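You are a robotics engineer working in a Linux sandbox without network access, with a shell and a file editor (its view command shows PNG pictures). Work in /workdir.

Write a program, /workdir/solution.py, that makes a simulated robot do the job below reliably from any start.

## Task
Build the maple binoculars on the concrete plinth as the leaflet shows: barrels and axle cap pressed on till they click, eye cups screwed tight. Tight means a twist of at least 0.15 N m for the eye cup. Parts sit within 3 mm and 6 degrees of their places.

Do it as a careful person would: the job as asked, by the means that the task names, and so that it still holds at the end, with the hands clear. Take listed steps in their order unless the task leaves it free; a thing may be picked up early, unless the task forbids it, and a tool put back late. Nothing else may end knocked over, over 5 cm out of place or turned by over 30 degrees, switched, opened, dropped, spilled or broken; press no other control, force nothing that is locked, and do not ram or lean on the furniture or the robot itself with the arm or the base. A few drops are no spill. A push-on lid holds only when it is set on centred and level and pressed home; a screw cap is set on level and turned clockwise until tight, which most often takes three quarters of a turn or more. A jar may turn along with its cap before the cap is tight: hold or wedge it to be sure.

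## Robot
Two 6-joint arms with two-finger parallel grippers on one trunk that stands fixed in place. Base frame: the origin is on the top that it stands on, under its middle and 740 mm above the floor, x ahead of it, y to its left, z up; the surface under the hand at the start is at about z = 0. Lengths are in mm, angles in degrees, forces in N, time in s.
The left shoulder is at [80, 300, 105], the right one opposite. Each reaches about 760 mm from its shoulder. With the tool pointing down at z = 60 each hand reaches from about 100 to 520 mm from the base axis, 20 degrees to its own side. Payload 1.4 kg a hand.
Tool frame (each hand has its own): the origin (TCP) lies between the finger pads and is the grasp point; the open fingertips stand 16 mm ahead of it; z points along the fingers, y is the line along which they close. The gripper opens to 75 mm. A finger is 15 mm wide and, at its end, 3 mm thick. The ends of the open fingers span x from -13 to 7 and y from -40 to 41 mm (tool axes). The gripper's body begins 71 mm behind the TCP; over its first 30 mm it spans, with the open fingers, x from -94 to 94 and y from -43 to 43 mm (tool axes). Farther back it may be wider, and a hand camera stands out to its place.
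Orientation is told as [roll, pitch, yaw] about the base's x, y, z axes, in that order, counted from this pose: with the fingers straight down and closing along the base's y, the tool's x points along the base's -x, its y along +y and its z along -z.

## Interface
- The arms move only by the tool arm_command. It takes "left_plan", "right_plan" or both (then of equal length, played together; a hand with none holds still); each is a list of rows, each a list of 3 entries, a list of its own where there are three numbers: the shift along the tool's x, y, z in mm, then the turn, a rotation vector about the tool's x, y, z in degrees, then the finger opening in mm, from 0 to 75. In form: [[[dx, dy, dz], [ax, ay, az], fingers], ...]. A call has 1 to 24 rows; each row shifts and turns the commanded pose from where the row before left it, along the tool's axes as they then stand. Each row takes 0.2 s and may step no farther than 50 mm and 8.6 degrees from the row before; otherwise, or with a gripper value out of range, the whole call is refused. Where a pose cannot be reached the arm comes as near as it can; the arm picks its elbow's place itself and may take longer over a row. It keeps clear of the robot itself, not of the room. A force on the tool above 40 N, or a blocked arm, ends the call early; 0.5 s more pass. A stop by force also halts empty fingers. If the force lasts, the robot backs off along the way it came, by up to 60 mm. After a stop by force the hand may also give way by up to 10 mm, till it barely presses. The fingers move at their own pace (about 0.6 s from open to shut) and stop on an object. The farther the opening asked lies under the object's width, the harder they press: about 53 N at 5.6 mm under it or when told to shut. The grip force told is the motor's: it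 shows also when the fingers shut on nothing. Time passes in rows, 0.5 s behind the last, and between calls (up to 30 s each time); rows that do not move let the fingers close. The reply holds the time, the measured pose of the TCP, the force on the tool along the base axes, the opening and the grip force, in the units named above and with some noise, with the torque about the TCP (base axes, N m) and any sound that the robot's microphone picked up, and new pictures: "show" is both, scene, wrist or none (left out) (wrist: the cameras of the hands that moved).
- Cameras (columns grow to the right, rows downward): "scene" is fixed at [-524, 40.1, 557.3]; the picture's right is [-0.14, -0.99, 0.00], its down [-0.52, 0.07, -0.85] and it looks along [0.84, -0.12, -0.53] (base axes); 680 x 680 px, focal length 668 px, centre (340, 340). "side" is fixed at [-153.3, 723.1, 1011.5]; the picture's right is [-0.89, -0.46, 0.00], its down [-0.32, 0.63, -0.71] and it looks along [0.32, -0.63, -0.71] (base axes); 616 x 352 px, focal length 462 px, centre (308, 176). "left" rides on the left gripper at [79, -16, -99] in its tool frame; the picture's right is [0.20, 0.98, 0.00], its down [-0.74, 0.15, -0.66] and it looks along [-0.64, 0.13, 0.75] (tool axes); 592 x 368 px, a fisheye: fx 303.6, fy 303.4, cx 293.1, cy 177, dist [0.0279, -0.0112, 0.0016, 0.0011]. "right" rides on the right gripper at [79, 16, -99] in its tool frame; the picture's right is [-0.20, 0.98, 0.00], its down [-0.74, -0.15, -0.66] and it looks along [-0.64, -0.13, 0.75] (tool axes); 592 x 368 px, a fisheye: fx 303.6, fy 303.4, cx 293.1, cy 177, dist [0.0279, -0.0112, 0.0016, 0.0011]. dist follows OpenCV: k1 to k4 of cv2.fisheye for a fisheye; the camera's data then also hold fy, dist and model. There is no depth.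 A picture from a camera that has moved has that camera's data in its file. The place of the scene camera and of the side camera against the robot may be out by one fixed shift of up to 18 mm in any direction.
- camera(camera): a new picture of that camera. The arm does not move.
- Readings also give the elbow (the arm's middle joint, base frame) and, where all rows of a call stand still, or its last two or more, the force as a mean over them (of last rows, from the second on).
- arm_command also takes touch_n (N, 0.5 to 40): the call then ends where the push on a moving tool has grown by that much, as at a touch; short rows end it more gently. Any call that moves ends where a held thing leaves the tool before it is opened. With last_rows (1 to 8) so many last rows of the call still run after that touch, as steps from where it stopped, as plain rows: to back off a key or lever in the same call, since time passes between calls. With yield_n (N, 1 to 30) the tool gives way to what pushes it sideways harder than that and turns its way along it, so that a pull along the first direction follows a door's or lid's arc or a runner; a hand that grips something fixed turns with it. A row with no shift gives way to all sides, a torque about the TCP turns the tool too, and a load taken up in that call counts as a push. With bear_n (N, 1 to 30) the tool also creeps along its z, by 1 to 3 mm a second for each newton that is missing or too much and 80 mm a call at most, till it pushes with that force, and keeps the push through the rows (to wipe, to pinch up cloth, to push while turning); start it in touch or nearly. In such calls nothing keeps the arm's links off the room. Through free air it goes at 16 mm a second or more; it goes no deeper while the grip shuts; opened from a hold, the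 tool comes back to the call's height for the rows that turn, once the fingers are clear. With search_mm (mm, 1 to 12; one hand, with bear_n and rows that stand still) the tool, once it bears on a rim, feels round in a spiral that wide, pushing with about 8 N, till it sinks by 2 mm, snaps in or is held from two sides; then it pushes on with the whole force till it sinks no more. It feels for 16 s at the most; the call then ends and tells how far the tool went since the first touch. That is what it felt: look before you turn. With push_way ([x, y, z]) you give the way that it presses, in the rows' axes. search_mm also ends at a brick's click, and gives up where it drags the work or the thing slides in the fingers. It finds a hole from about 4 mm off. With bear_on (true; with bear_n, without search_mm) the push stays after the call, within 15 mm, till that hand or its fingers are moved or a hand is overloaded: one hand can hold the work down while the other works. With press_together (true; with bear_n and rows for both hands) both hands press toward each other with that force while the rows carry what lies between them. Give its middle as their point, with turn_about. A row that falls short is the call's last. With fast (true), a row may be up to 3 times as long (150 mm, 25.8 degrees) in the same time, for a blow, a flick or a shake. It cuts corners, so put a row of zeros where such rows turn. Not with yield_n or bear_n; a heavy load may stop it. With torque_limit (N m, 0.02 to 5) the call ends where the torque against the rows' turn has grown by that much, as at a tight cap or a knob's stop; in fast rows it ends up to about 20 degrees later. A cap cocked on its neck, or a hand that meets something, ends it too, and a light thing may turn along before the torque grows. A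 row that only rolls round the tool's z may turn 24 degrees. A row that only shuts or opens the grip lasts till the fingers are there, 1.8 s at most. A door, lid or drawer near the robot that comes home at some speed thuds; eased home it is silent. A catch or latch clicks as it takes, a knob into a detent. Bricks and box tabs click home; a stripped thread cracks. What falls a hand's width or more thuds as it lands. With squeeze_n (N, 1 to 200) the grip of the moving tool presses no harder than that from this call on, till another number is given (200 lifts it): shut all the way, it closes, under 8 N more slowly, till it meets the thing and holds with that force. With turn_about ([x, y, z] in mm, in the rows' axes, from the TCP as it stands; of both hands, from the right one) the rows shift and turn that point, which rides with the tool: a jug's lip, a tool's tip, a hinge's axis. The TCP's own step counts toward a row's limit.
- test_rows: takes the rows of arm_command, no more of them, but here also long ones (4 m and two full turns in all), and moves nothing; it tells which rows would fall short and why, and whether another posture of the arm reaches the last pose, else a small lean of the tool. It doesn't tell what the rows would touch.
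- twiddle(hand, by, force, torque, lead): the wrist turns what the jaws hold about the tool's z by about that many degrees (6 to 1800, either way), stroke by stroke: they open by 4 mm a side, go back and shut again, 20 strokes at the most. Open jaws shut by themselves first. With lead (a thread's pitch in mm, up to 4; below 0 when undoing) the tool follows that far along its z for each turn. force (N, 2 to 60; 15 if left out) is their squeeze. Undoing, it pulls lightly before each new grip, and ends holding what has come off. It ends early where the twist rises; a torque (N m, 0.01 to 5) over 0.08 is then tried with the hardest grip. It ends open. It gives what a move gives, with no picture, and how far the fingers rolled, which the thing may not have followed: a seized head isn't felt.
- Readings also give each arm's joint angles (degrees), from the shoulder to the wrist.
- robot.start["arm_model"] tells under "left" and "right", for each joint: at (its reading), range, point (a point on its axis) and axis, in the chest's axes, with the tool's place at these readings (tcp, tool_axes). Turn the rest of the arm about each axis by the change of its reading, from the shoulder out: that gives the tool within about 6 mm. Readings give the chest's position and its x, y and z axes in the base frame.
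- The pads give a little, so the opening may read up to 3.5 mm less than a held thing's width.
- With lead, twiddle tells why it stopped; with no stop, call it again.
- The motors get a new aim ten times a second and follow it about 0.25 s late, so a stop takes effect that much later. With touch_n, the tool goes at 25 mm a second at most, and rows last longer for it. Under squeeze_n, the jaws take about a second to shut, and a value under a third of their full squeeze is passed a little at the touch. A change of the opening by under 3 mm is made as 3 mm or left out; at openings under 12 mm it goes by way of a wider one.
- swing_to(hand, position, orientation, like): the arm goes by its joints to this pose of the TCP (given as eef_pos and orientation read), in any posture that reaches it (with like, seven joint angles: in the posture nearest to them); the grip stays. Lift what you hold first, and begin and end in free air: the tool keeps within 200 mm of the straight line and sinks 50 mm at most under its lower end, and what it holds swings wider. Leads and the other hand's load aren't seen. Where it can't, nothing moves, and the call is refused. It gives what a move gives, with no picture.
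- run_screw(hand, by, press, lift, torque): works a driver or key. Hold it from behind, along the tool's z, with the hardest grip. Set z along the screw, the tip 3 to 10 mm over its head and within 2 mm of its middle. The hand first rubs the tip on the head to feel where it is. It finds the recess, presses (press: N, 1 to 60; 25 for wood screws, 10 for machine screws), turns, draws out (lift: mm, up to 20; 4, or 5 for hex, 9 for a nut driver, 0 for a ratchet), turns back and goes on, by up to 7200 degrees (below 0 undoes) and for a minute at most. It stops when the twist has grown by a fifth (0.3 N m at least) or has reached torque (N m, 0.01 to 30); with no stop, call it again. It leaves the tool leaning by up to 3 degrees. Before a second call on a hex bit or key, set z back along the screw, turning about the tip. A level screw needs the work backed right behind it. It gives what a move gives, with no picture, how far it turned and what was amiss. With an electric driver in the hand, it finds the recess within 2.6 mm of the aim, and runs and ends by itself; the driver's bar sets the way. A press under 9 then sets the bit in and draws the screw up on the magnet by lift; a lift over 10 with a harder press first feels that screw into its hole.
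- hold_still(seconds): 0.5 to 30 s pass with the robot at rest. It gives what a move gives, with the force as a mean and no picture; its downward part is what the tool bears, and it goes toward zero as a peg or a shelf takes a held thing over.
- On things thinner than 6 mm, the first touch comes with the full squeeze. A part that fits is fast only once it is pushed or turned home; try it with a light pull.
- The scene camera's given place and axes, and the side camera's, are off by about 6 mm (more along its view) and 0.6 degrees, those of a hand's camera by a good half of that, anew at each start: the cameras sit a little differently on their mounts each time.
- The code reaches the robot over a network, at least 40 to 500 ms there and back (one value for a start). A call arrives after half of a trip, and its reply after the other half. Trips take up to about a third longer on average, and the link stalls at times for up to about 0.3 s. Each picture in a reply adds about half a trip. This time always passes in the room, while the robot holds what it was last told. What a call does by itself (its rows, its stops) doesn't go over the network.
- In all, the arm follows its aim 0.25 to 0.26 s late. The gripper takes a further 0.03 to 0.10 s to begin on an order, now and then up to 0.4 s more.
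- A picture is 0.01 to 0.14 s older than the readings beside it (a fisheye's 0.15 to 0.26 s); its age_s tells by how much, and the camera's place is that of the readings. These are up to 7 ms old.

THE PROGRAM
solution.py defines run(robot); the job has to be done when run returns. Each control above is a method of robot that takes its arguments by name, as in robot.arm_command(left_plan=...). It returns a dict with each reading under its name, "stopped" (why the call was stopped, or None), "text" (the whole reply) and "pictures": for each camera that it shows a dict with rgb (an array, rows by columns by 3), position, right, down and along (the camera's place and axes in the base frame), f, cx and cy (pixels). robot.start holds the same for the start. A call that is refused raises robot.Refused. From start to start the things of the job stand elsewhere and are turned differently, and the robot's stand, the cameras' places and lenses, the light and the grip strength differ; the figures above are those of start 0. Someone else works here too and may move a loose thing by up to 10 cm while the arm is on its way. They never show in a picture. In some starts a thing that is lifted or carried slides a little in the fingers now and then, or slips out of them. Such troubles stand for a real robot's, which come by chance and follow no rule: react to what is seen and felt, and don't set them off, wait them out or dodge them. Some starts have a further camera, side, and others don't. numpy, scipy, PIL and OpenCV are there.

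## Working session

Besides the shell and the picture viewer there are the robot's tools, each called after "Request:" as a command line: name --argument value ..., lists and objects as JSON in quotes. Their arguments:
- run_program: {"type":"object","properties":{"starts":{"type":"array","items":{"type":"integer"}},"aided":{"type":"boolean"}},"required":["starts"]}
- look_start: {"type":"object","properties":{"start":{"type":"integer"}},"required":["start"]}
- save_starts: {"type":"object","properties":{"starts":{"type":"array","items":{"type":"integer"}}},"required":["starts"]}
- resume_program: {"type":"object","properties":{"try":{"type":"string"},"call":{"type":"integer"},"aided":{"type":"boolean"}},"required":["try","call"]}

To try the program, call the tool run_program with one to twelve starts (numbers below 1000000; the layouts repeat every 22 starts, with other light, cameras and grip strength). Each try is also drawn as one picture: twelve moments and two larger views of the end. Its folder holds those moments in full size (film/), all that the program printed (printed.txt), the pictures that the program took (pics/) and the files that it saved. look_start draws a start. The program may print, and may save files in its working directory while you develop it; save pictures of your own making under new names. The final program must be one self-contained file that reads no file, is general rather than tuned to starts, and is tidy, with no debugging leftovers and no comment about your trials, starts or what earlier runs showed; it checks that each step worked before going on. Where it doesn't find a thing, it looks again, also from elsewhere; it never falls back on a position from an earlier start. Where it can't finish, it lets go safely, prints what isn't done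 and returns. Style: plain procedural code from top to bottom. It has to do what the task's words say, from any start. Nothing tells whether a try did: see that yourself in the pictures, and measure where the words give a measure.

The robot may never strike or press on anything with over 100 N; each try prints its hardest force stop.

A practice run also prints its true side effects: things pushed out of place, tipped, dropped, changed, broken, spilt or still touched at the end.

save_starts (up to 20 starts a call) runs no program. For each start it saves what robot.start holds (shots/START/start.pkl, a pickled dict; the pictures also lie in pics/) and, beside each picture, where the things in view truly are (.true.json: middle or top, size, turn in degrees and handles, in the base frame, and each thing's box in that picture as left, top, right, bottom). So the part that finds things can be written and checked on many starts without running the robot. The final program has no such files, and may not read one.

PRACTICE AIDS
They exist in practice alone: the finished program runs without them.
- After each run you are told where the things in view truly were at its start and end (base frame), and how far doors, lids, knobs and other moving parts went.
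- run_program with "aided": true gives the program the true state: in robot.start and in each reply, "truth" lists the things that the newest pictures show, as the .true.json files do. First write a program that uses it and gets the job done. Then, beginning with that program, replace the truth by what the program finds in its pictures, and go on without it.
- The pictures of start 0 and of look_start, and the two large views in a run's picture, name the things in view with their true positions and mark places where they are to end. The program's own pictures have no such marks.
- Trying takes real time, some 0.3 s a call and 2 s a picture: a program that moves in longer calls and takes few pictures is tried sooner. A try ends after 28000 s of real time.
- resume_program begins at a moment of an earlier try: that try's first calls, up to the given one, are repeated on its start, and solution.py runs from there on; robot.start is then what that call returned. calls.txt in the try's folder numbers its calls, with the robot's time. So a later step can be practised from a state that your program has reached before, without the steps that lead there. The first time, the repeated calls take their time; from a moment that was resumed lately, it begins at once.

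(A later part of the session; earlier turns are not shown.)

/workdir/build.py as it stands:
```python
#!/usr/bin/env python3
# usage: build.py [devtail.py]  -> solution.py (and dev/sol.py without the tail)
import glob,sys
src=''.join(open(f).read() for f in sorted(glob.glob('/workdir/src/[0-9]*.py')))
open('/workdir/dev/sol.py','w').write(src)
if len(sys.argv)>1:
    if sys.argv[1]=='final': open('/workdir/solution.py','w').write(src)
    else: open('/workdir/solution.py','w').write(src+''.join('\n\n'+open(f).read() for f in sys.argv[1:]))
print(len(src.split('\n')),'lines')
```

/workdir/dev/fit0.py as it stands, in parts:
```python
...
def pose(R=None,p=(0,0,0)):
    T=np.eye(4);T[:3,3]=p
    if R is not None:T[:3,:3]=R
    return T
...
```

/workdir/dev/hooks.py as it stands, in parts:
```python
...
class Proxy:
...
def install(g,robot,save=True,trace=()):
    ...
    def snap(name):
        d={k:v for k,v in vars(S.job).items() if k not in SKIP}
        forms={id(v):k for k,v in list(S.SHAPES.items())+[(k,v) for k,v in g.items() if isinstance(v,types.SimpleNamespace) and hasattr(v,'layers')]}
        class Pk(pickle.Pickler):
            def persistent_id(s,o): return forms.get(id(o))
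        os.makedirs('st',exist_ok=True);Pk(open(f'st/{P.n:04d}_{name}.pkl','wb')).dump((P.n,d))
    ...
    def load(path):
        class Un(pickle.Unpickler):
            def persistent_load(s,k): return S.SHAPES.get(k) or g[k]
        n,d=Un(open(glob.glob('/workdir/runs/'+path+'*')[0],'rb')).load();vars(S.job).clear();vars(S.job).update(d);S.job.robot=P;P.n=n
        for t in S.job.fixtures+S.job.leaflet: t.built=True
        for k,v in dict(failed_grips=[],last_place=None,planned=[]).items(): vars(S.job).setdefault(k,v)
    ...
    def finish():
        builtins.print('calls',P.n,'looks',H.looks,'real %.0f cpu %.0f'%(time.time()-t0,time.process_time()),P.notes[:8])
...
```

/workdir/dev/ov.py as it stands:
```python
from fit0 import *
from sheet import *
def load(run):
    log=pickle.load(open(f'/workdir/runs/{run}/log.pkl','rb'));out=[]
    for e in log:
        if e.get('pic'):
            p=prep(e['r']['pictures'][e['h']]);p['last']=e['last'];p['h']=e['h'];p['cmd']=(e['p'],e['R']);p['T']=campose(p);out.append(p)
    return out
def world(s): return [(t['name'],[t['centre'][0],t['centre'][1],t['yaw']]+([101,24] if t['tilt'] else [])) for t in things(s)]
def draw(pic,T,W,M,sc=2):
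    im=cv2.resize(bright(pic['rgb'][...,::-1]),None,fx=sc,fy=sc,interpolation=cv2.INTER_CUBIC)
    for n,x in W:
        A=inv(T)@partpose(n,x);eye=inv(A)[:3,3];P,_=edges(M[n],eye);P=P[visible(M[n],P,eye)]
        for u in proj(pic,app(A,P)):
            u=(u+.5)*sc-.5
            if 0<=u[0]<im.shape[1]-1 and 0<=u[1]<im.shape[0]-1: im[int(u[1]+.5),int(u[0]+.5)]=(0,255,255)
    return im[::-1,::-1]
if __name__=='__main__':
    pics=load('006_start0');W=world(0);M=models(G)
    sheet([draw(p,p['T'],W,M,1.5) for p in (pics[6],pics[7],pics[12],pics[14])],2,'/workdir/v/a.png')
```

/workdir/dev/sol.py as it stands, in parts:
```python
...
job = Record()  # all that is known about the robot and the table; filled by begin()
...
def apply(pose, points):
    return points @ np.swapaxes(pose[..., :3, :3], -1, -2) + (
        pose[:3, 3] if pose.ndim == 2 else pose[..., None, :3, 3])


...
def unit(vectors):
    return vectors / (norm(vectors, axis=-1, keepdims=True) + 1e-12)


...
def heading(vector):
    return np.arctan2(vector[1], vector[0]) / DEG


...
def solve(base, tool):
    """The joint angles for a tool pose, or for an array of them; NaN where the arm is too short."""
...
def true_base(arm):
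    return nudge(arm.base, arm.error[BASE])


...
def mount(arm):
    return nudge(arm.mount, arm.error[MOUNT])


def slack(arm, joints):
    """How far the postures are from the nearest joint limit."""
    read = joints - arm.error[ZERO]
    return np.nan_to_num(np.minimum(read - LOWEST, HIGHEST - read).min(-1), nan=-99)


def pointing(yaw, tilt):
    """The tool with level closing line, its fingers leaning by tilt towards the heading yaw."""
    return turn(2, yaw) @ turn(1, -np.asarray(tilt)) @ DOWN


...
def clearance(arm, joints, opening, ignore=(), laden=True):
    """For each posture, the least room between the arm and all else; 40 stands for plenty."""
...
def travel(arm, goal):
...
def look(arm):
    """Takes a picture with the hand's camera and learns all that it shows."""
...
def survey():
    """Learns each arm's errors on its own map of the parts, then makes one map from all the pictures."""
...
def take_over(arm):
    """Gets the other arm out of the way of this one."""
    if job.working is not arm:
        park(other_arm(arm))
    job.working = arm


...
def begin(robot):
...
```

View /workdir/v/a.png

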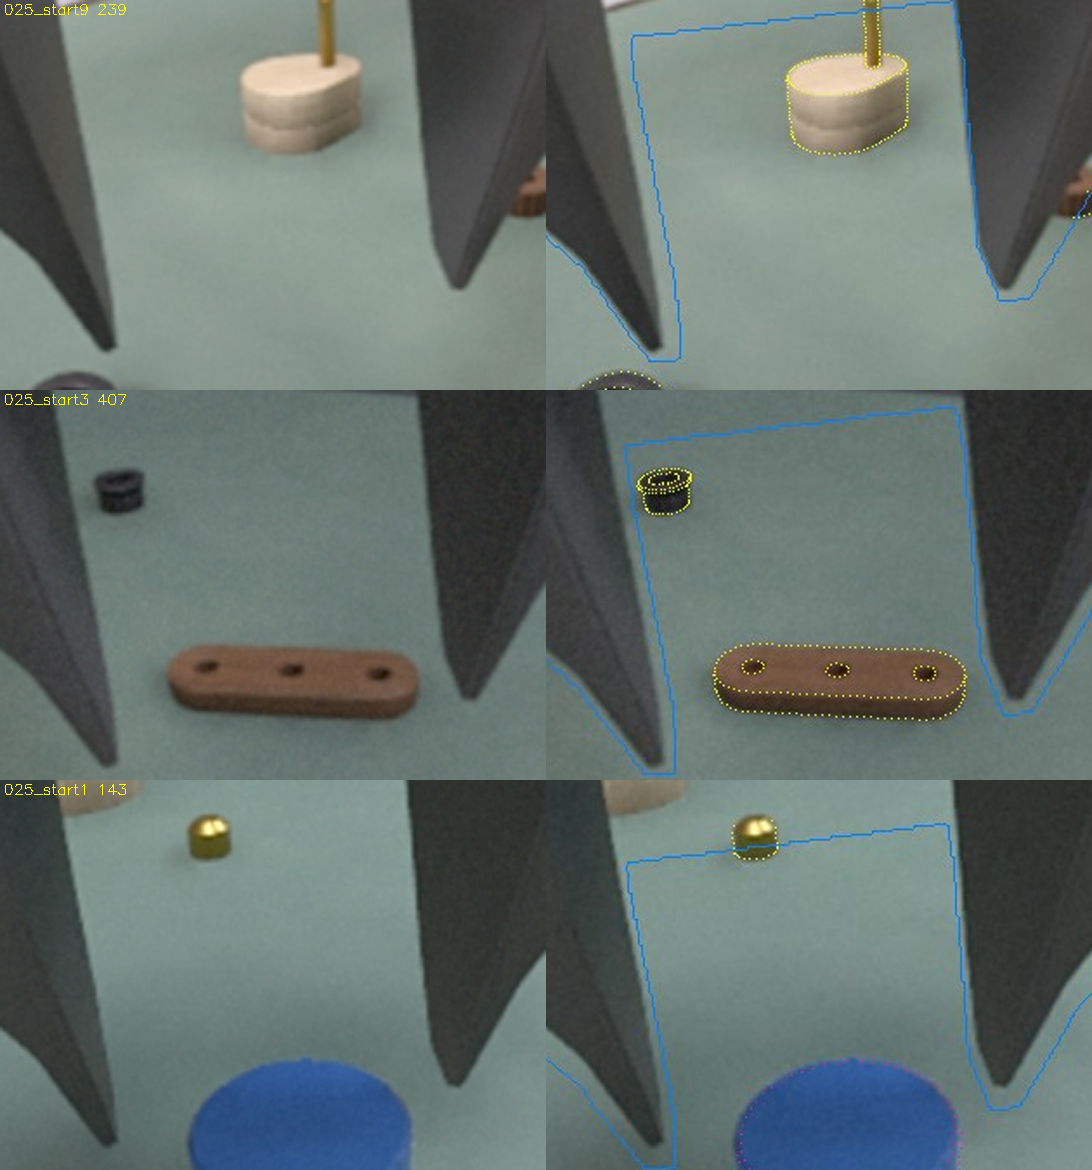

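```bash
cd /workdir; cat dev/ba.py | cut -c1-220; python3 - <<'E'
import json,glob
t=json.load(open(glob.glob('/workdir/shots/3/pics/*scene.true.json')[0]));print(t.keys());print(t['things'][0]);print(t['things'][1])
E
```

```text
from ov import *
from scipy.optimize import least_squares
import scipy.sparse as sp
def gmask(pics):
    S=np.array([p['rgb'] for p in pics]).astype(float)
    green=((S[...,1]-S[...,0])/(S.sum(-1)+20)>.035)|(S.mean(-1)>110)
    m=(green.mean(0)<.08).astype(np.uint8);m[:100]=0
    m=cv2.morphologyEx(m,cv2.MORPH_CLOSE,np.ones((3,3)))
    n,l,st,_=cv2.connectedComponentsWithStats(m);m=(l==1+st[1:,4].argmax()).astype(np.uint8)
    return cv2.dilate(m,np.ones((9,9)))>0
def delta(x): return pose(rv(x[3:6]),x[:3])
def collect(pic,T,W,M,mask,occl=True):
    out=[]
    for j,(n,x) in enumerate(W):
        A=inv(T)@partpose(n,x);eye=inv(A)[:3,3]
        if A[2,3]<20 or np.linalg.norm(eye)>700: continue
        P,Tn=edges(M[n],eye);ok=visible(M[n],P,eye);P=np.nan_to_num(P)
        uv=proj(pic,app(A,P));t=proj(pic,app(A,P+.2*Tn))-uv;tl=np.linalg.norm(t,axis=1);t/=tl[:,None]+1e-9
        ok&=(uv[:,0]>6)&(uv[:,0]<585)&(uv[:,1]>4)&(uv[:,1]<362)
        iu=np.clip(uv,0,[591,367]).astype(int);ok&=~mask[iu[:,1],iu[:,0]]
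        if ok.sum()>8: out.append((j,np.nonzero(ok)[0],P[ok],uv[ok],np.c_[t[ok,1],-t[ok,0]]))
    return out
def coarse(pic,W,M,mask):
    L=cv2.GaussianBlur(pic['L'],(0,0),1.2);gx=cv2.Sobel(L,-1,1,0)/8;gy=cv2.Sobel(L,-1,0,1)/8
    J=np.stack([(gx*gx).sum(-1),(gx*gy).sum(-1),(gy*gy).sum(-1)],-1);J[mask]=0
    c=collect(pic,pic['T'],W,M,mask)
    if not c: return pic['T']
    Pc=np.vstack([app(inv(pic['T'])@partpose(*W[j]),P) for j,_,P,_,_ in c]);N=np.vstack([e[4] for e in c]);w=np.concatenate([np.full(len(e[2]),min(1,250/np.linalg.norm((inv(pic['T'])@partpose(*W[e[0]]))[:3,3]))**2) for e
    k=np.random.default_rng(0).permutation(len(Pc))[:500];Pc=Pc[k];N=N[k];w=w[k];NN=np.c_[N[:,0]**2,2*N[:,0]*N[:,1],N[:,1]**2]
    def score(x):
        uv=np.clip(proj(pic,app(delta(x),Pc))+.5,0,[591,367]).astype(int);return (w*np.minimum(np.sqrt(np.abs((J[uv[:,1],uv[:,0]]*NN).sum(1))),.4)).sum()
    rng=np.random.default_rng(1);X=rng.normal(size=(3000,6))*[4,4,4,2.5,2.5,2];X[:,0]-=X[:,4]*1.5;X[:,1]+=X[:,3]*1.5
    for it,sg in enumerate((.4,.25,.15,.08)):
        s=np.array([score(x) for x in X]);B=X[np.argsort(-s)[:20]]
        X=np.vstack([B,np.repeat(B,40,0)+rng.normal(size=(800,6))*np.array([4,4,4,1.5,1.5,1.5])*sg])
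    return pic['T']@inv(delta(B[0]))
def measure(pic,T,W,M,mask,R):
    out=[]
    for j,idx,P,uv,N in collect(pic,T,W,M,mask):
        s,g=profile(pic,uv,N,R);d,st=peaks(s,g,R*.6);ok=st>.15
        out.append((j,idx[ok],P[ok],uv[ok]+N[ok]*d[ok,None],N[ok],np.minimum(st[ok],.8)/.8))
    return out
def refine(pic,T,W,M,mask,Rs=(5,3,2,2)):
    for R in Rs:
        ms=measure(pic,T,W,M,mask,R)
        Pw=np.vstack([app(partpose(*W[m[0]]),m[2]) for m in ms]);U,N,w=(np.concatenate([m[i] for m in ms]) for i in(3,4,5))
        f=lambda x:((proj(pic,app(inv(T@delta(x)),Pw))-U)*N).sum(1)*np.sqrt(w)
        T=T@delta(least_squares(f,np.zeros(6),loss='cauchy',f_scale=R/4).x)
    r=f(np.zeros(6));return T,np.median(np.abs(r)),len(r)
def fixprism(W,flip):
    return [(n,[x[0],x[1],x[2]+180]) if n=='prism housing' and tuple(x[:2]) in flip else (n,x) for n,x in W]
if __name__=='__main__':
    data=[]
    for run,s,flip,sl in(('006_start0',0,[(718,-339)],slice(2,None)),('006_start4',4,[(262,-299)],slice(0,None))):
        pics=load(run)[sl];W=fixprism(world(s),flip);M=models(G);mask=gmask(pics)
        for p in pics:
            T=coarse(p,W,M,mask);p['Tt'],e,n=refine(p,T,W,M,mask);D=inv(p['T'])@p['Tt'];print(D[:3,3],torv(D[:3,:3]),'%.2f'%e,n)
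        data.append((pics,W,mask))
    pickle.dump(data,open('/workdir/dev/ba0.pkl','wb'))
dict_keys(['time_s', 'things'])
{'name': 'concrete plinth', 'centre': [358.0, -205.0, 16.0], 'size': [190.0, 91.0, 32.0], 'yaw': 122.0, 'tilt': 0, 'foot_top_z': [0.0, 32.0], 'box': [345, 399, 482, 459]}
{'name': 'axle bridge', 'centre': [426.0, -83.0, 37.0], 'size': [146.0, 41.0, 74.0], 'yaw': 161.0, 'tilt': 0, 'foot_top_z': [0.0, 74.0], 'box': [307, 375, 355, 435]}
```

```bash
cd /workdir; cat > dev/t_collect.py <<'E'
def run(robot):
    import sys,time;sys.path.insert(0,'/workdir/dev');import hooks
    H=hooks.install(globals(),robot);begin(H.P)
    try:
        survey();H.snap('survey')
        arm=job.arms['right'];take_over(arm);done=set()
        for part in sorted(job.parts,key=lambda p:abs(norm(p.pose[:2,3]-arm.base[:2,3])-330)):
            if part.name in done or norm(part.pose[:2,3]-arm.base[:2,3])>520: continue
            done.add(part.name);H.tag=part.name;mid=apply(part.pose,part.form.middle);az=heading(mid-arm.base[:3,3])
            for yaw,tilt,d in ((-55,20,150),(-55,0,115),(0,-20,120),(0,25,110),(55,0,115),(55,25,150)):
                d+=part.form.size*.8
                for extra in (0,20,45):
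                    T=pointing(az+yaw,tilt);C=T@mount(arm)
                    T[:3,3]=mid-C[:3,3]-C[:3,:3]@unit(np.array([0,-.2,1]))*(d+extra)
                    q=solve(true_base(arm),T)
                    if slack(arm,q)>3 and clearance(arm,q[None],75)[0]>8:
                        try: travel(arm,q);look(arm);break
                        except Trouble: pass
    except Exception: hooks.out(hooks.traceback.format_exc());print(hooks.traceback.format_exc()[-160:])
    H.snap('end');H.finish()
E
./build.py dev/t_collect.py
```

```text
2216 lines
```

Request:
run_program --starts '[5,11,14]'

```text
start 5: the program ran to its end; ended at 342 s after 149 calls; force stops 0; side effects: none; picture: runs/027_start5/film.png
truly, at the start (base frame, mm): concrete plinth middle [359.0, -176.0, 16.0], turned -121.0 degrees; axle bridge middle [446.0, -51.0, 37.0], turned 128.0 degrees; eyepiece yoke middle [461.0, -230.0, 6.0], turned 55.0 degrees; lens hood middle [323.0, 192.0, 17.0], turned -96.0 degrees; objective lens middle [226.0, 29.0, 8.0], turned 18.0 degrees; prism housing middle [131.0, 80.0, 39.0], turned 70.0 degrees; lens hood middle [396.0, -549.0, 17.0], turned 10.0 degrees; objective lens middle [493.0, -432.0, 8.0], turned -20.0 degrees; prism housing middle [574.0, -237.0, 39.0], turned 32.0 degrees; long eyepiece middle [322.0, 41.0, 13.0], turned 84.0 degrees; short eyepiece middle [625.0, -411.0, 7.0], turned 65.0 degrees; dioptre ring middle [507.0, -330.0, 6.0], turned 138.0 degrees; focus ring middle [244.0, -307.0, 7.0], turned -56.0 degrees; maple barrel middle [260.0, -88.0, 24.0], turned 110.0 degrees; eye cup middle [124.0, -135.0, 9.0], turned 175.0 degrees; maple barrel middle [344.0, -380.0, 24.0], turned -61.0 degrees
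truly, at the end (base frame, mm): concrete plinth middle [359.0, -176.0, 16.0], turned -121.0 degrees; axle bridge middle [446.0, -51.0, 37.0], turned 128.0 degrees; eyepiece yoke middle [461.0, -230.0, 6.0], turned 55.0 degrees; lens hood middle [323.0, 192.0, 17.0], turned -96.0 degrees; objective lens middle [226.0, 29.0, 8.0], turned 18.0 degrees; prism housing middle [131.0, 80.0, 39.0], turned 70.0 degrees; lens hood middle [396.0, -549.0, 17.0], turned 10.0 degrees; objective lens middle [493.0, -432.0, 8.0], turned -20.0 degrees; prism housing middle [574.0, -237.0, 39.0], turned 32.0 degrees; long eyepiece middle [322.0, 41.0, 13.0], turned 84.0 degrees; dioptre ring middle [507.0, -330.0, 6.0], turned 138.0 degrees; focus ring middle [244.0, -307.0, 7.0], turned -56.0 degrees; maple barrel middle [260.0, -88.0, 24.0], turned 110.0 degrees; eye cup middle [124.0, -135.0, 9.0], turned 175.0 degrees; maple barrel middle [344.0, -380.0, 24.0], turned -61.0 degrees; eye cup middle [565.0, -366.0, 9.0], turned -68.0 degrees
calls 149 looks 64 real 263 cpu 21 []

start 11: the program ran to its end; ended at 391 s after 147 calls; force stops 0; side effects: none; picture: runs/027_start11/film.png
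truly, at the start (base frame, mm): concrete plinth middle [363.0, -217.0, 16.0], turned -43.0 degrees; axle bridge middle [360.0, -16.0, 37.0], turned -63.0 degrees; eyepiece yoke middle [447.0, -142.0, 6.0], turned 104.0 degrees; lens hood middle [282.0, -407.0, 17.0], turned -143.0 degrees; objective lens middle [269.0, -76.0, 8.0], turned -94.0 degrees; prism housing middle [300.0, 262.0, 39.0], turned -99.0 degrees; lens hood middle [501.0, -314.0, 17.0], turned -54.0 degrees; objective lens middle [385.0, -395.0, 8.0], turned 39.0 degrees; prism housing middle [574.0, -200.0, 39.0], turned -80.0 degrees; long eyepiece middle [256.0, -330.0, 13.0], turned 41.0 degrees; short eyepiece middle [626.0, -313.0, 7.0], turned -152.0 degrees; dioptre ring middle [496.0, -439.0, 6.0], turned -112.0 degrees; focus ring middle [106.0, -20.0, 7.0], turned 106.0 degrees; maple barrel middle [86.0, 111.0, 24.0], turned 80.0 degrees; eye cup middle [144.0, -88.0, 9.0], turned -77.0 degrees; maple barrel middle [602.0, -413.0, 24.0], turned -43.0 degrees
truly, at the end (base frame, mm): concrete plinth middle [363.0, -217.0, 16.0], turned -43.0 degrees; axle bridge middle [360.0, -16.0, 37.0], turned -63.0 degrees; eyepiece yoke middle [447.0, -142.0, 6.0], turned 104.0 degrees; lens hood middle [282.0, -407.0, 17.0], turned -143.0 degrees; objective lens middle [269.0, -76.0, 8.0], turned -94.0 degrees; prism housing middle [300.0, 262.0, 39.0], turned -99.0 degrees; lens hood middle [501.0, -314.0, 17.0], turned -54.0 degrees; objective lens middle [385.0, -395.0, 8.0], turned 39.0 degrees; prism housing middle [574.0, -200.0, 39.0], turned -80.0 degrees; long eyepiece middle [256.0, -330.0, 13.0], turned 41.0 degrees; short eyepiece middle [626.0, -313.0, 7.0], turned -152.0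 degrees; dioptre ring middle [496.0, -439.0, 6.0], turned -112.0 degrees; focus ring middle [106.0, -20.0, 7.0], turned 106.0 degrees; maple barrel middle [86.0, 111.0, 24.0], turned 80.0 degrees; eye cup middle [144.0, -88.0, 9.0], turned -77.0 degrees; maple barrel middle [602.0, -413.0, 24.0], turned -43.0 degrees
calls 147 looks 62 real 284 cpu 22 []

start 14: the program ran to its end; ended at 495 s after 205 calls; force stops 0; side effects: none; picture: runs/027_start14/film.png
truly, at the start (base frame, mm): concrete plinth middle [375.0, -205.0, 16.0], turned -40.0 degrees; axle bridge middle [286.0, -43.0, 37.0], turned 34.0 degrees; eyepiece yoke middle [479.0, -287.0, 6.0], turned 43.0 degrees; lens hood middle [195.0, -345.0, 17.0], turned -146.0 degrees; objective lens middle [395.0, 177.0, 8.0], turned 159.0 degrees; prism housing middle [483.0, -118.0, 39.0], turned -22.0 degrees; lens hood middle [361.0, -388.0, 17.0], turned -141.0 degrees; objective lens middle [219.0, -247.0, 8.0], turned 78.0 degrees; prism housing middle [605.0, -565.0, 39.0], turned 60.0 degrees; long eyepiece middle [182.0, -5.0, 13.0], turned -6.0 degrees; short eyepiece middle [672.0, -374.0, 7.0], turned -108.0 degrees; dioptre ring middle [473.0, -444.0, 6.0], turned -81.0 degrees; focus ring middle [120.0, 96.0, 7.0], turned -12.0 degrees; maple barrel middle [125.0, -61.0, 24.0], turned 107.0 degrees; eye cup middle [228.0, 98.0, 9.0], turned -178.0 degrees; maple barrel middle [559.0, -323.0, 38.0], turned -21.0 degrees
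truly, at the end (base frame, mm): concrete plinth middle [375.0, -205.0, 16.0], turned -40.0 degrees; axle bridge middle [286.0, -43.0, 37.0], turned 34.0 degrees; eyepiece yoke middle [479.0, -287.0, 6.0], turned 43.0 degrees; lens hood middle [195.0, -345.0, 17.0], turned -146.0 degrees; objective lens middle [395.0, 177.0, 8.0], turned 159.0 degrees; prism housing middle [483.0, -118.0, 39.0], turned -22.0 degrees; lens hood middle [361.0, -388.0, 17.0], turned -141.0 degrees; objective lens middle [219.0, -247.0, 8.0], turned 78.0 degrees; prism housing middle [605.0, -565.0, 39.0], turned 60.0 degrees; long eyepiece middle [182.0, -5.0, 13.0], turned -6.0 degrees; short eyepiece middle [672.0, -374.0, 7.0], turned -108.0 degrees; dioptre ring middle [473.0, -444.0, 6.0], turned -81.0 degrees; focus ring middle [120.0, 96.0, 7.0], turned -12.0 degrees; maple barrel middle [125.0, -61.0, 24.0], turned 107.0 degrees; eye cup middle [228.0, 98.0, 9.0], turned -178.0 degrees; maple barrel middle [559.0, -323.0, 38.0], turned -21.0 degrees
calls 205 looks 85 real 400 cpu 31 []
```

```bash
cd /workdir; ls; wc -l src/*; ls dev; ls runs | tail -20
```

```text
build.py
dev
kin0.py
mp.py
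pics
runs
shots
solution.py
src
start0
t.py
tl.py
v
  239 src/1_base.py
  153 src/2_arm.py
  407 src/3_see.py
  134 src/4_find.py
  291 src/5_move.py
  239 src/6_survey.py
  268 src/7_hand.py
  375 src/8_build.py
  109 src/9_run.py
 2215 total
__pycache__
ba.py
ba0.pkl
ba1.pkl
ba2.py
ba3.py
ba4.pkl
ba4.py
dv.py
ed.py
em.py
em2.py
em3.py
fit0.py
gr.py
gr2.py
gr3.py
hooks.py
jt.py
k.py
lagdata.py
ov.py
plot.py
replay.py
sheet.py
sol.py
t1.py
t2.py
t3.py
t_collect.py
t_survey.py
zm.py
zoom.py
017_start9
018_start9
019_start9
020_start9
021_start3
021_start9
022_start3
023_start1
023_start3
023_start5
023_start9
024_start3
025_start1
025_start3
025_start5
025_start9
026_start1
027_start11
027_start14
027_start5
```

```bash
cd /workdir; cat src/1_base.py src/2_arm.py
```

```text
"""Builds the maple binoculars on the concrete plinth, as the leaflet shows.

The hand cameras find the parts by colour and outline. Every picture is matched
against edge models of the parts, and one Kalman filter keeps both the parts'
poses and the errors of the arms' readings. Each part is then gripped, measured
in the hand, lined up over its place, put on, and checked.

Lengths are in mm, angles in degrees, forces in N. A pose is a 4 x 4 matrix.
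"""
import itertools
from types import SimpleNamespace as Record

import cv2
import numpy as np
from numpy.linalg import inv, norm
from scipy.linalg import block_diag
from scipy.spatial import ConvexHull

DEG = np.pi / 180
UP = np.array([0.0, 0.0, 1.0])
job = Record()  # all that is known about the robot and the table; filled by begin()


class Trouble(Exception):
    """A step has not worked."""


# ---------------------------------------------------------------- poses

def rotation(vector):
    return cv2.Rodrigues(np.array(vector, float) * DEG)[0]


def rotvec(matrix):
    return cv2.Rodrigues(np.ascontiguousarray(matrix[:3, :3]))[0].ravel() / DEG


def shift(x=0.0, y=0.0, z=0.0):
    pose = np.eye(4)
    pose[:3, 3] = x, y, z
    return pose


def turn(axis, angle):
    """The pose, or array of poses, turned about axis 0, 1 or 2."""
    angle = np.asarray(angle, float) * DEG
    i, j = (axis + 1) % 3, (axis + 2) % 3
    pose = np.zeros(angle.shape + (4, 4))
    pose[..., axis, axis] = pose[..., 3, 3] = 1
    pose[..., i, i] = pose[..., j, j] = np.cos(angle)
    pose[..., j, i] = np.sin(angle)
    pose[..., i, j] = -np.sin(angle)
    return pose


def apply(pose, points):
    return points @ np.swapaxes(pose[..., :3, :3], -1, -2) + (
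        pose[:3, 3] if pose.ndim == 2 else pose[..., None, :3, 3])


def nudge(pose, step):
    """The pose shifted by step[:3] and turned about its own origin by step[3:]."""
    moved = pose.copy()
    moved[:3, 3] += step[:3]
    moved[:3, :3] = rotation(step[3:]) @ pose[:3, :3]
    return moved


def gap(start, end):
    """The step that nudges start into end."""
    return np.r_[end[:3, 3] - start[:3, 3], rotvec(end[:3, :3] @ start[:3, :3].T)]


def lever(offset):
    """Maps a step of a body to the step of its point at this offset."""
    matrix = np.eye(6)
    matrix[:3, 3:] = np.cross(np.eye(3), offset).T * DEG
    return matrix


def unit(vectors):
    return vectors / (norm(vectors, axis=-1, keepdims=True) + 1e-12)


def wrap(angle, period=360):
    return (angle + period / 2) % period - period / 2


def heading(vector):
    return np.arctan2(vector[1], vector[0]) / DEG


def slant(pose):
    """The angle between the pose's z and the vertical."""
    return np.arccos(np.clip(pose[2, 2], -1, 1)) / DEG


def grid(*axes):
    return np.stack(np.meshgrid(*axes, indexing="ij"), -1).reshape(-1, len(axes)).astype(float)


# ---------------------------------------------------------------- the shapes of the parts

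AROUND = turn(2, np.arange(1, 360, 2))[:, :2, 0]


def solid(z0, z1, r0, r1=None, x=(0, 0), y=0, narrow=0.0, holes=()):
    """A layer of a part: all within a radius of a flat core, less round holes (x, radius).

    The radius goes from r0 at the bottom to r1 at the top, and loses narrow per mm of x.
    """
    return Record(z0=z0, z1=z1, r0=r0, r1=r0 if r1 is None else r1, x0=x[0], x1=x[1], y=y,
                  narrow=narrow, holes=holes)


def side_distance(layer, points):
    x, y, z = points[..., 0], np.abs(points[..., 1]), points[..., 2]
    core = np.minimum(np.maximum(x - 1.08 * layer.narrow * y, layer.x0), layer.x1)
    radius = layer.r0 - layer.narrow * (core - layer.x0)
    if layer.r1 != layer.r0:
        radius = radius + np.interp(z, [layer.z0, layer.z1], [0, layer.r1 - layer.r0])
    return np.hypot(x - core, np.maximum(y - layer.y, 0)) - radius


def distance_to(layers, points):
    """The signed distance of points from a shape whose holes are filled."""
    nearest = np.full(points.shape[:-1], np.inf)
    for layer in layers:
        side = side_distance(layer, points)
        level = np.maximum(layer.z0 - points[..., 2], points[..., 2] - layer.z1)
        both = np.hypot(np.maximum(side, 0), np.maximum(level, 0))
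        nearest = np.minimum(nearest, both + np.minimum(np.maximum(side, level), 0))
    return nearest


def filled(layers, points):
    result = np.zeros(len(points), bool)
    for layer in layers:
        inside = (side_distance(layer, points) < 0) & (points[:, 2] > layer.z0) & (points[:, 2] < layer.z1)
        for x, radius in layer.holes:
            inside &= np.hypot(points[:, 0] - x, points[:, 1]) > radius
        result |= inside
    return result


def outline(layer, radius):
    """The points of a layer's outline that face the directions AROUND."""
    x = np.where(AROUND[:, 0] > layer.narrow, layer.x1, layer.x0)
    core = np.c_[x, np.sign(AROUND[:, 1]) * layer.y]
    return core + AROUND * (radius - layer.narrow * (x - layer.x0))[:, None]


def spread(loop, z, spacing):
    """Evenly spaced points on a closed line at height z, with their tangents."""
    loop = np.vstack([loop, loop[:1]])
    length = np.r_[0, np.cumsum(norm(np.diff(loop, axis=0), axis=1))]
    count = int(np.clip(length[-1] / spacing, 12, 110))
    at = (np.arange(count) + 0.5) * length[-1] / count
    before, after = (np.c_[np.interp(at + d, length, loop[:, 0]), np.interp(at + d, length, loop[:, 1]),
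                           np.full(count, z)] for d in (-0.3, 0.3))
    return (before + after) / 2, unit(after - before) * length[-1] / count


def rims(layers):
    """Points on the edges of a shape, tangents as long as their spacing, and the way into each outer corner."""
    found = []
    for layer in layers:
        for z, radius in ((layer.z0, layer.r0), (layer.z1, layer.r1)):
            for loop in [outline(layer, radius)] + [AROUND * r + [x, 0] for x, r in layer.holes]:
                on, along = spread(loop, z, 2.5)
                ways = np.array([a * np.cross(unit(along), UP) + b * UP for a in (-1, 1) for b in (-1, 1)])
                inside = np.array([filled(layers, on + way * [0.5, 0.5, 0.1]) for way in ways])
                inward = (inside[..., None] * ways).sum(0) * (inside.sum(0) == 1)[:, None]
                found.append(np.stack([on, along, inward])[:, inside.sum(0) % 2 == 1])
    return np.concatenate(found, 1)


def packing(layers):
    """Balls that cover a shape's surface, as rows of x, y, z and radius."""
    rows = []
    for layer in layers:
        radius = max(layer.r0, layer.r1)
        spans = ((layer.x0 - radius, layer.x1 + radius), (-layer.y - radius, layer.y + radius), (layer.z0, layer.z1))
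        rows.append(grid(*[np.linspace(a + 3, b - 3, int((b - a) / 9) + 2) if b - a > 9 else [(a + b) / 2]
                           for a, b in spans]))
    centres = np.vstack(rows)
    centres = centres[np.abs(distance_to(layers, centres) + 4) < 5]
    return np.c_[centres, np.full(len(centres), 5)]


def shape(colour, layers, period=0, lying=None, rounding=0.4):
    """A kind of part. It looks alike every period degrees about its z (0: round).

    lying is its slant and the height of its origin when it rests on its side. Its edges are rounded, and
    seem to lie inside the sharp corners by rounding.
    """
    corners, tangents, inward = rims(layers)
    hulls = [np.vstack([np.c_[outline(layer, r)[::6], np.full(30, z)]
                        for z, r in ((layer.z0, layer.r0), (layer.z1, layer.r1))]) for layer in layers]
    skin = np.vstack(hulls)
    middle = (skin.min(0) + skin.max(0)) / 2
    return Record(colour=colour, layers=layers, period=period, lying=lying, height=layers[-1].z1,
                  corner=corners, rim=corners + rounding * inward, rim_along=tangents,
                  hulls=hulls, body=[hull for hull, layer in zip(hulls, layers) if layer.r0 > 5],
                  balls=packing(layers), skin=skin, middle=middle, size=norm(skin - middle, axis=1).max())


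def ring(colour, radius, height):
    return shape(colour, [solid(0, height, radius, holes=[(0, 3.8)])], lying=(90, radius))


BARREL_X, PIN_X = 52, 32  # from the middle of the plinth to a barrel and to an eyepiece pin
SHAPES = {
    "plinth": shape("concrete", [
        solid(0, 22.3, 5.4, x=(-90, 90), y=40),
        solid(22.3, 31.7, 5.4, x=(-90, 90), y=40, holes=[(-BARREL_X, 28.3), (BARREL_X, 28.3)])], period=180),
    "lens hood": shape("walnut", [
        solid(0, 25, 28, holes=[(0, 17.4)]), solid(25, 32.5, 23.5, holes=[(0, 20.9)])], lying=(90, 28)),
    "lens": shape("blue", [solid(0, 14.3, 20.5)], lying=(90, 20.5), rounding=0.8),
    "barrel": shape("maple", [
        solid(0, 15.7, 27.8, 28.3, holes=[(0, 24)]), solid(15.7, 18.2, 28.3),
        solid(18.2, 52.9, 28.3, 21.6), solid(52.9, 75, 7.9)], lying=(100.6, 31.1)),
    "bridge": shape("walnut", [
        solid(0, 9.5, 21, x=(-BARREL_X, BARREL_X), holes=[(-BARREL_X, 8.1), (BARREL_X, 8.1)]),
        solid(9.5, 17.8, 3.9, x=(-30, -30)), solid(9.5, 17.8, 3.9, x=(30, 30)), solid(9.5, 73, 3.3)], period=180),
    "prism housing": shape("maple", [
        solid(0, 31.7, 24, x=(0, 19.7), narrow=0.37), solid(31.7, 78, 3.3, x=(20, 20))], period=360),
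    "yoke": shape("walnut", [
        solid(0, 10.4, 15.1, x=(-PIN_X, PIN_X), holes=[(-PIN_X, 3.8), (0, 3.8), (PIN_X, 3.8)])], period=180),
    "focus ring": ring("walnut", 13.2, 12.5),
    "dioptre ring": ring("red", 13.2, 11.6),
    "axle cap": shape("brass", [solid(0, 10, 8.1), solid(10, 14.3, 8.1, 4.9)], lying=(90, 8)),
    "long eyepiece": ring("maple", 12.1, 25.9),
    "short eyepiece": ring("maple", 12.1, 13.7),
    "eye cup": shape("black", [
        solid(0, 11, 13, holes=[(0, 4.1)]), solid(11, 14, 13, holes=[(0, 8.4)]),
        solid(14, 17.2, 15.5, holes=[(0, 8.4)])], lying=(80.5, 13)),
}
PAIRED = ("lens hood", "lens", "barrel", "prism housing", "eye cup")


# ---------------------------------------------------------------- the arms

JOINT_AXES = (2, 1, 1, 1, 0, 2)
LINKS = [shift(), shift(20, 0, 105.1), shift(0, 0, 264), shift(-60, 0, 245.05), shift(0, 0, 74), shift()]
TOOL = shift(44, 0, 166.3)
DOWN = turn(1, 180)
LOWEST = np.array([-148, -88, 26, -88, -88, -118])  # a straighter elbow than this cannot be steered
HIGHEST = np.array([148, 118, 175, 88, 88, 118])

STIFFNESS = np.array([1.4, 1.4, 1.4, 0.175, 0.175, 0.175])  # N m for each degree that a joint trails its command
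GIVE = np.array([0.35, 0.05, 0.04, 0.07, 0.11, 0.1])  # and how far the link then trails its reading

# What lies between an arm's readings and its true pose: where its base stands, the joints' zeros,
# their sag under load, a rest that is new in each picture, and how the camera sits on its mount.
ERRORS = 30
BASE, ZERO, FLEX, JITTER, MOUNT = (slice(i, i + 6) for i in range(0, ERRORS, 6))
ERROR_MEAN = np.r_[np.zeros(12), 0, 0.05, 0, 0.57, 1.0, 0, np.zeros(12)]
ERROR_SPREAD = np.array([6, 6, 6, 0.5, 0.5, 0.01,
                         1, 1, 1.5, 2.5, 2.5, 2.5,
                         0.01, 0.06, 0.1, 0.3, 0.5, 0.01,
                         0.06, 0.04, 0.05, 0.1, 0.1, 0.1,
                         2, 2, 2, 0.35, 0.35, 0.35])


def chain(base, joints):
    """The poses of the six links and of the tool, for one posture or an array of them."""
    poses = []
    for j, (link, axis) in enumerate(zip(LINKS, JOINT_AXES)):
        base = base @ link @ turn(axis, joints[..., j])
        poses.append(base)
    return np.stack(poses + [base @ TOOL], -3)


def solve(base, tool):
    """The joint angles for a tool pose, or for an array of them; NaN where the arm is too short."""
    wrist = inv(base) @ tool @ inv(TOOL)
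    x, y, z = (wrist[..., i, 3] for i in range(3))
    swivel = np.arctan2(y, x) / DEG
    hand = turn(2, -swivel) @ wrist
    pitch = np.arctan2(hand[..., 0, 2], hand[..., 2, 2]) % (2 * np.pi)
    out = np.hypot(x, y) - 20 - 74 * np.sin(pitch)
    up = z - 105.1 - 74 * np.cos(pitch)
    upper, fore = 264, np.hypot(60, 245.05)
    cosine = (out ** 2 + up ** 2 - upper ** 2 - fore ** 2) / (2 * upper * fore)
    bend = np.arccos(np.where(np.abs(cosine) <= 1, cosine, np.nan))
    shoulder = np.arctan2(out, up) - np.arctan2(fore * np.sin(bend), upper + fore * cosine)
    elbow = bend + np.arctan2(60, 245.05)
    return np.stack([swivel * DEG, shoulder, elbow, pitch - shoulder - elbow,
                     np.arcsin(-np.clip(hand[..., 1, 2], -1, 1)),
                     np.arctan2(hand[..., 1, 0], hand[..., 1, 1])], -1) / DEG


def joint_axes(poses):
    return np.stack([poses[..., j, :3, axis] for j, axis in enumerate(JOINT_AXES)], -2)


def jacobian(poses, point):
    """How a point on the hand shifts and turns for a degree of each joint."""
    axes = joint_axes(poses)
    return np.vstack([np.cross(axes, point - poses[:6, :3, 3]).T * DEG, axes.T])


def loads(joints):
    """The torque of the arm's weight on each joint, in N m."""
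    poses = chain(np.eye(4), joints)
    at = poses[..., :6, :3, 3]
    hand = (poses[..., 5, :, :] @ [8, 0, 70, 1])[..., None, :3]
    centres = np.concatenate([(at[..., :4, :] + at[..., 1:5, :]) / 2, at[..., 4:5, :], hand], -2)
    weights = 9.81 * np.array([0, 1.2, 1.0, 0.4, 0.4, 0.6])[:, None]
    carried = np.triu(np.ones((6, 6)))
    moments = carried @ (centres * weights) - at * (carried @ weights)
    return (np.cross(moments, -UP) * joint_axes(poses)).sum(-1) / 1000


def true_base(arm):
    return nudge(arm.base, arm.error[BASE])


def joint_error(arm, read):
    return arm.error[ZERO] + arm.error[FLEX] * loads(read) + arm.error[JITTER]


def posture(arm):
    """The joint angles as they truly stand."""
    return arm.read + joint_error(arm, arm.read)


def tool_pose(arm, joints=None):
    return chain(true_base(arm), posture(arm) if joints is None else joints)[..., 6, :, :]


def mount(arm):
    return nudge(arm.mount, arm.error[MOUNT])


def slack(arm, joints):
    """How far the postures are from the nearest joint limit."""
    read = joints - arm.error[ZERO]
    return np.nan_to_num(np.minimum(read - LOWEST, HIGHEST - read).min(-1), nan=-99)


def pointing(yaw, tilt):
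    """The tool with level closing line, its fingers leaning by tilt towards the heading yaw."""
    return turn(2, yaw) @ turn(1, -np.asarray(tilt)) @ DOWN


# ---------------------------------------------------------------- the shape of the hand

# Cuts through a finger: z, x of its back, and its inner and outer face counted from the half opening.
FINGER = np.array([(16, -5.5, 0, 2.7), (-10.8, -29, 1.2, 7.6), (-33, -48, 2.1, 16.7), (-58, -80, 3, 27)])
FINGER_FRONT = 7


def convex(corners):
    return Record(corners=corners, faces=np.unique(ConvexHull(corners).equations.round(4), axis=0))


def finger_piece(cuts, side):
    return convex(np.vstack([grid([back, FINGER_FRONT], [side * inner, side * outer], [z])
                             for z, back, inner, outer in cuts]))


FINGER_PIECES = [(side, finger_piece(cuts, side)) for side in (-1, 1) for cuts in (FINGER[:2], FINGER[1:])]
HAND_PIECES = FINGER_PIECES + [(0, convex(grid([-10, 14], [-66, 66], [-100, -58])))]


def balls_along(start, end, radius, side=0, spacing=None):
    """Rows of x, y, z, radius, and the side of the finger that they move with."""
    count = int(np.ceil(norm(np.subtract(end, start)) / (spacing or radius))) + 1
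    return np.c_[np.linspace(start, end, count), np.tile([radius, side], (count, 1))]


def finger_balls(side):
    rows = []
    for z in (14.6, 11, 6, 0, -7, -15, -25, -36, -48, -58):
        back, inner, outer = (np.interp(-z, -FINGER[:, 0], FINGER[:, i]) for i in (1, 2, 3))
        radius, y = (outer - inner) / 2, side * (outer + inner) / 2
        rows.append(balls_along((back + radius, y, z), (FINGER_FRONT - radius, y, z), radius, side, 2 * radius + 1.5))
    return np.vstack(rows)


def hand_balls(camera):
    body = [balls_along((x, -42, -80), (x, 42, -80), 24, spacing=28) for x in (-72, -40, -8)]
    return np.vstack([finger_balls(-1), finger_balls(1)] + body + [
        balls_along((-44, 0, -120), (-44, 0, -166), 42), balls_along(camera, camera, 22),
        balls_along((0, camera[1], -130), (60, camera[1], -112), 14, spacing=20)])


LINK_BALLS = {1: balls_along((0, 0, 70), (0, 0, 230), 40),
              2: np.vstack([balls_along((0, 0, 0), (-55, 0, 25), 60), balls_along((-60, 0, 65), (-60, 0, 245), 40)]),
              3: np.vstack([balls_along((0, 0, 37), (0, 0, 74), 40), balls_along((-35, 0, 74), (-60, 0, 74), 38)])}
```

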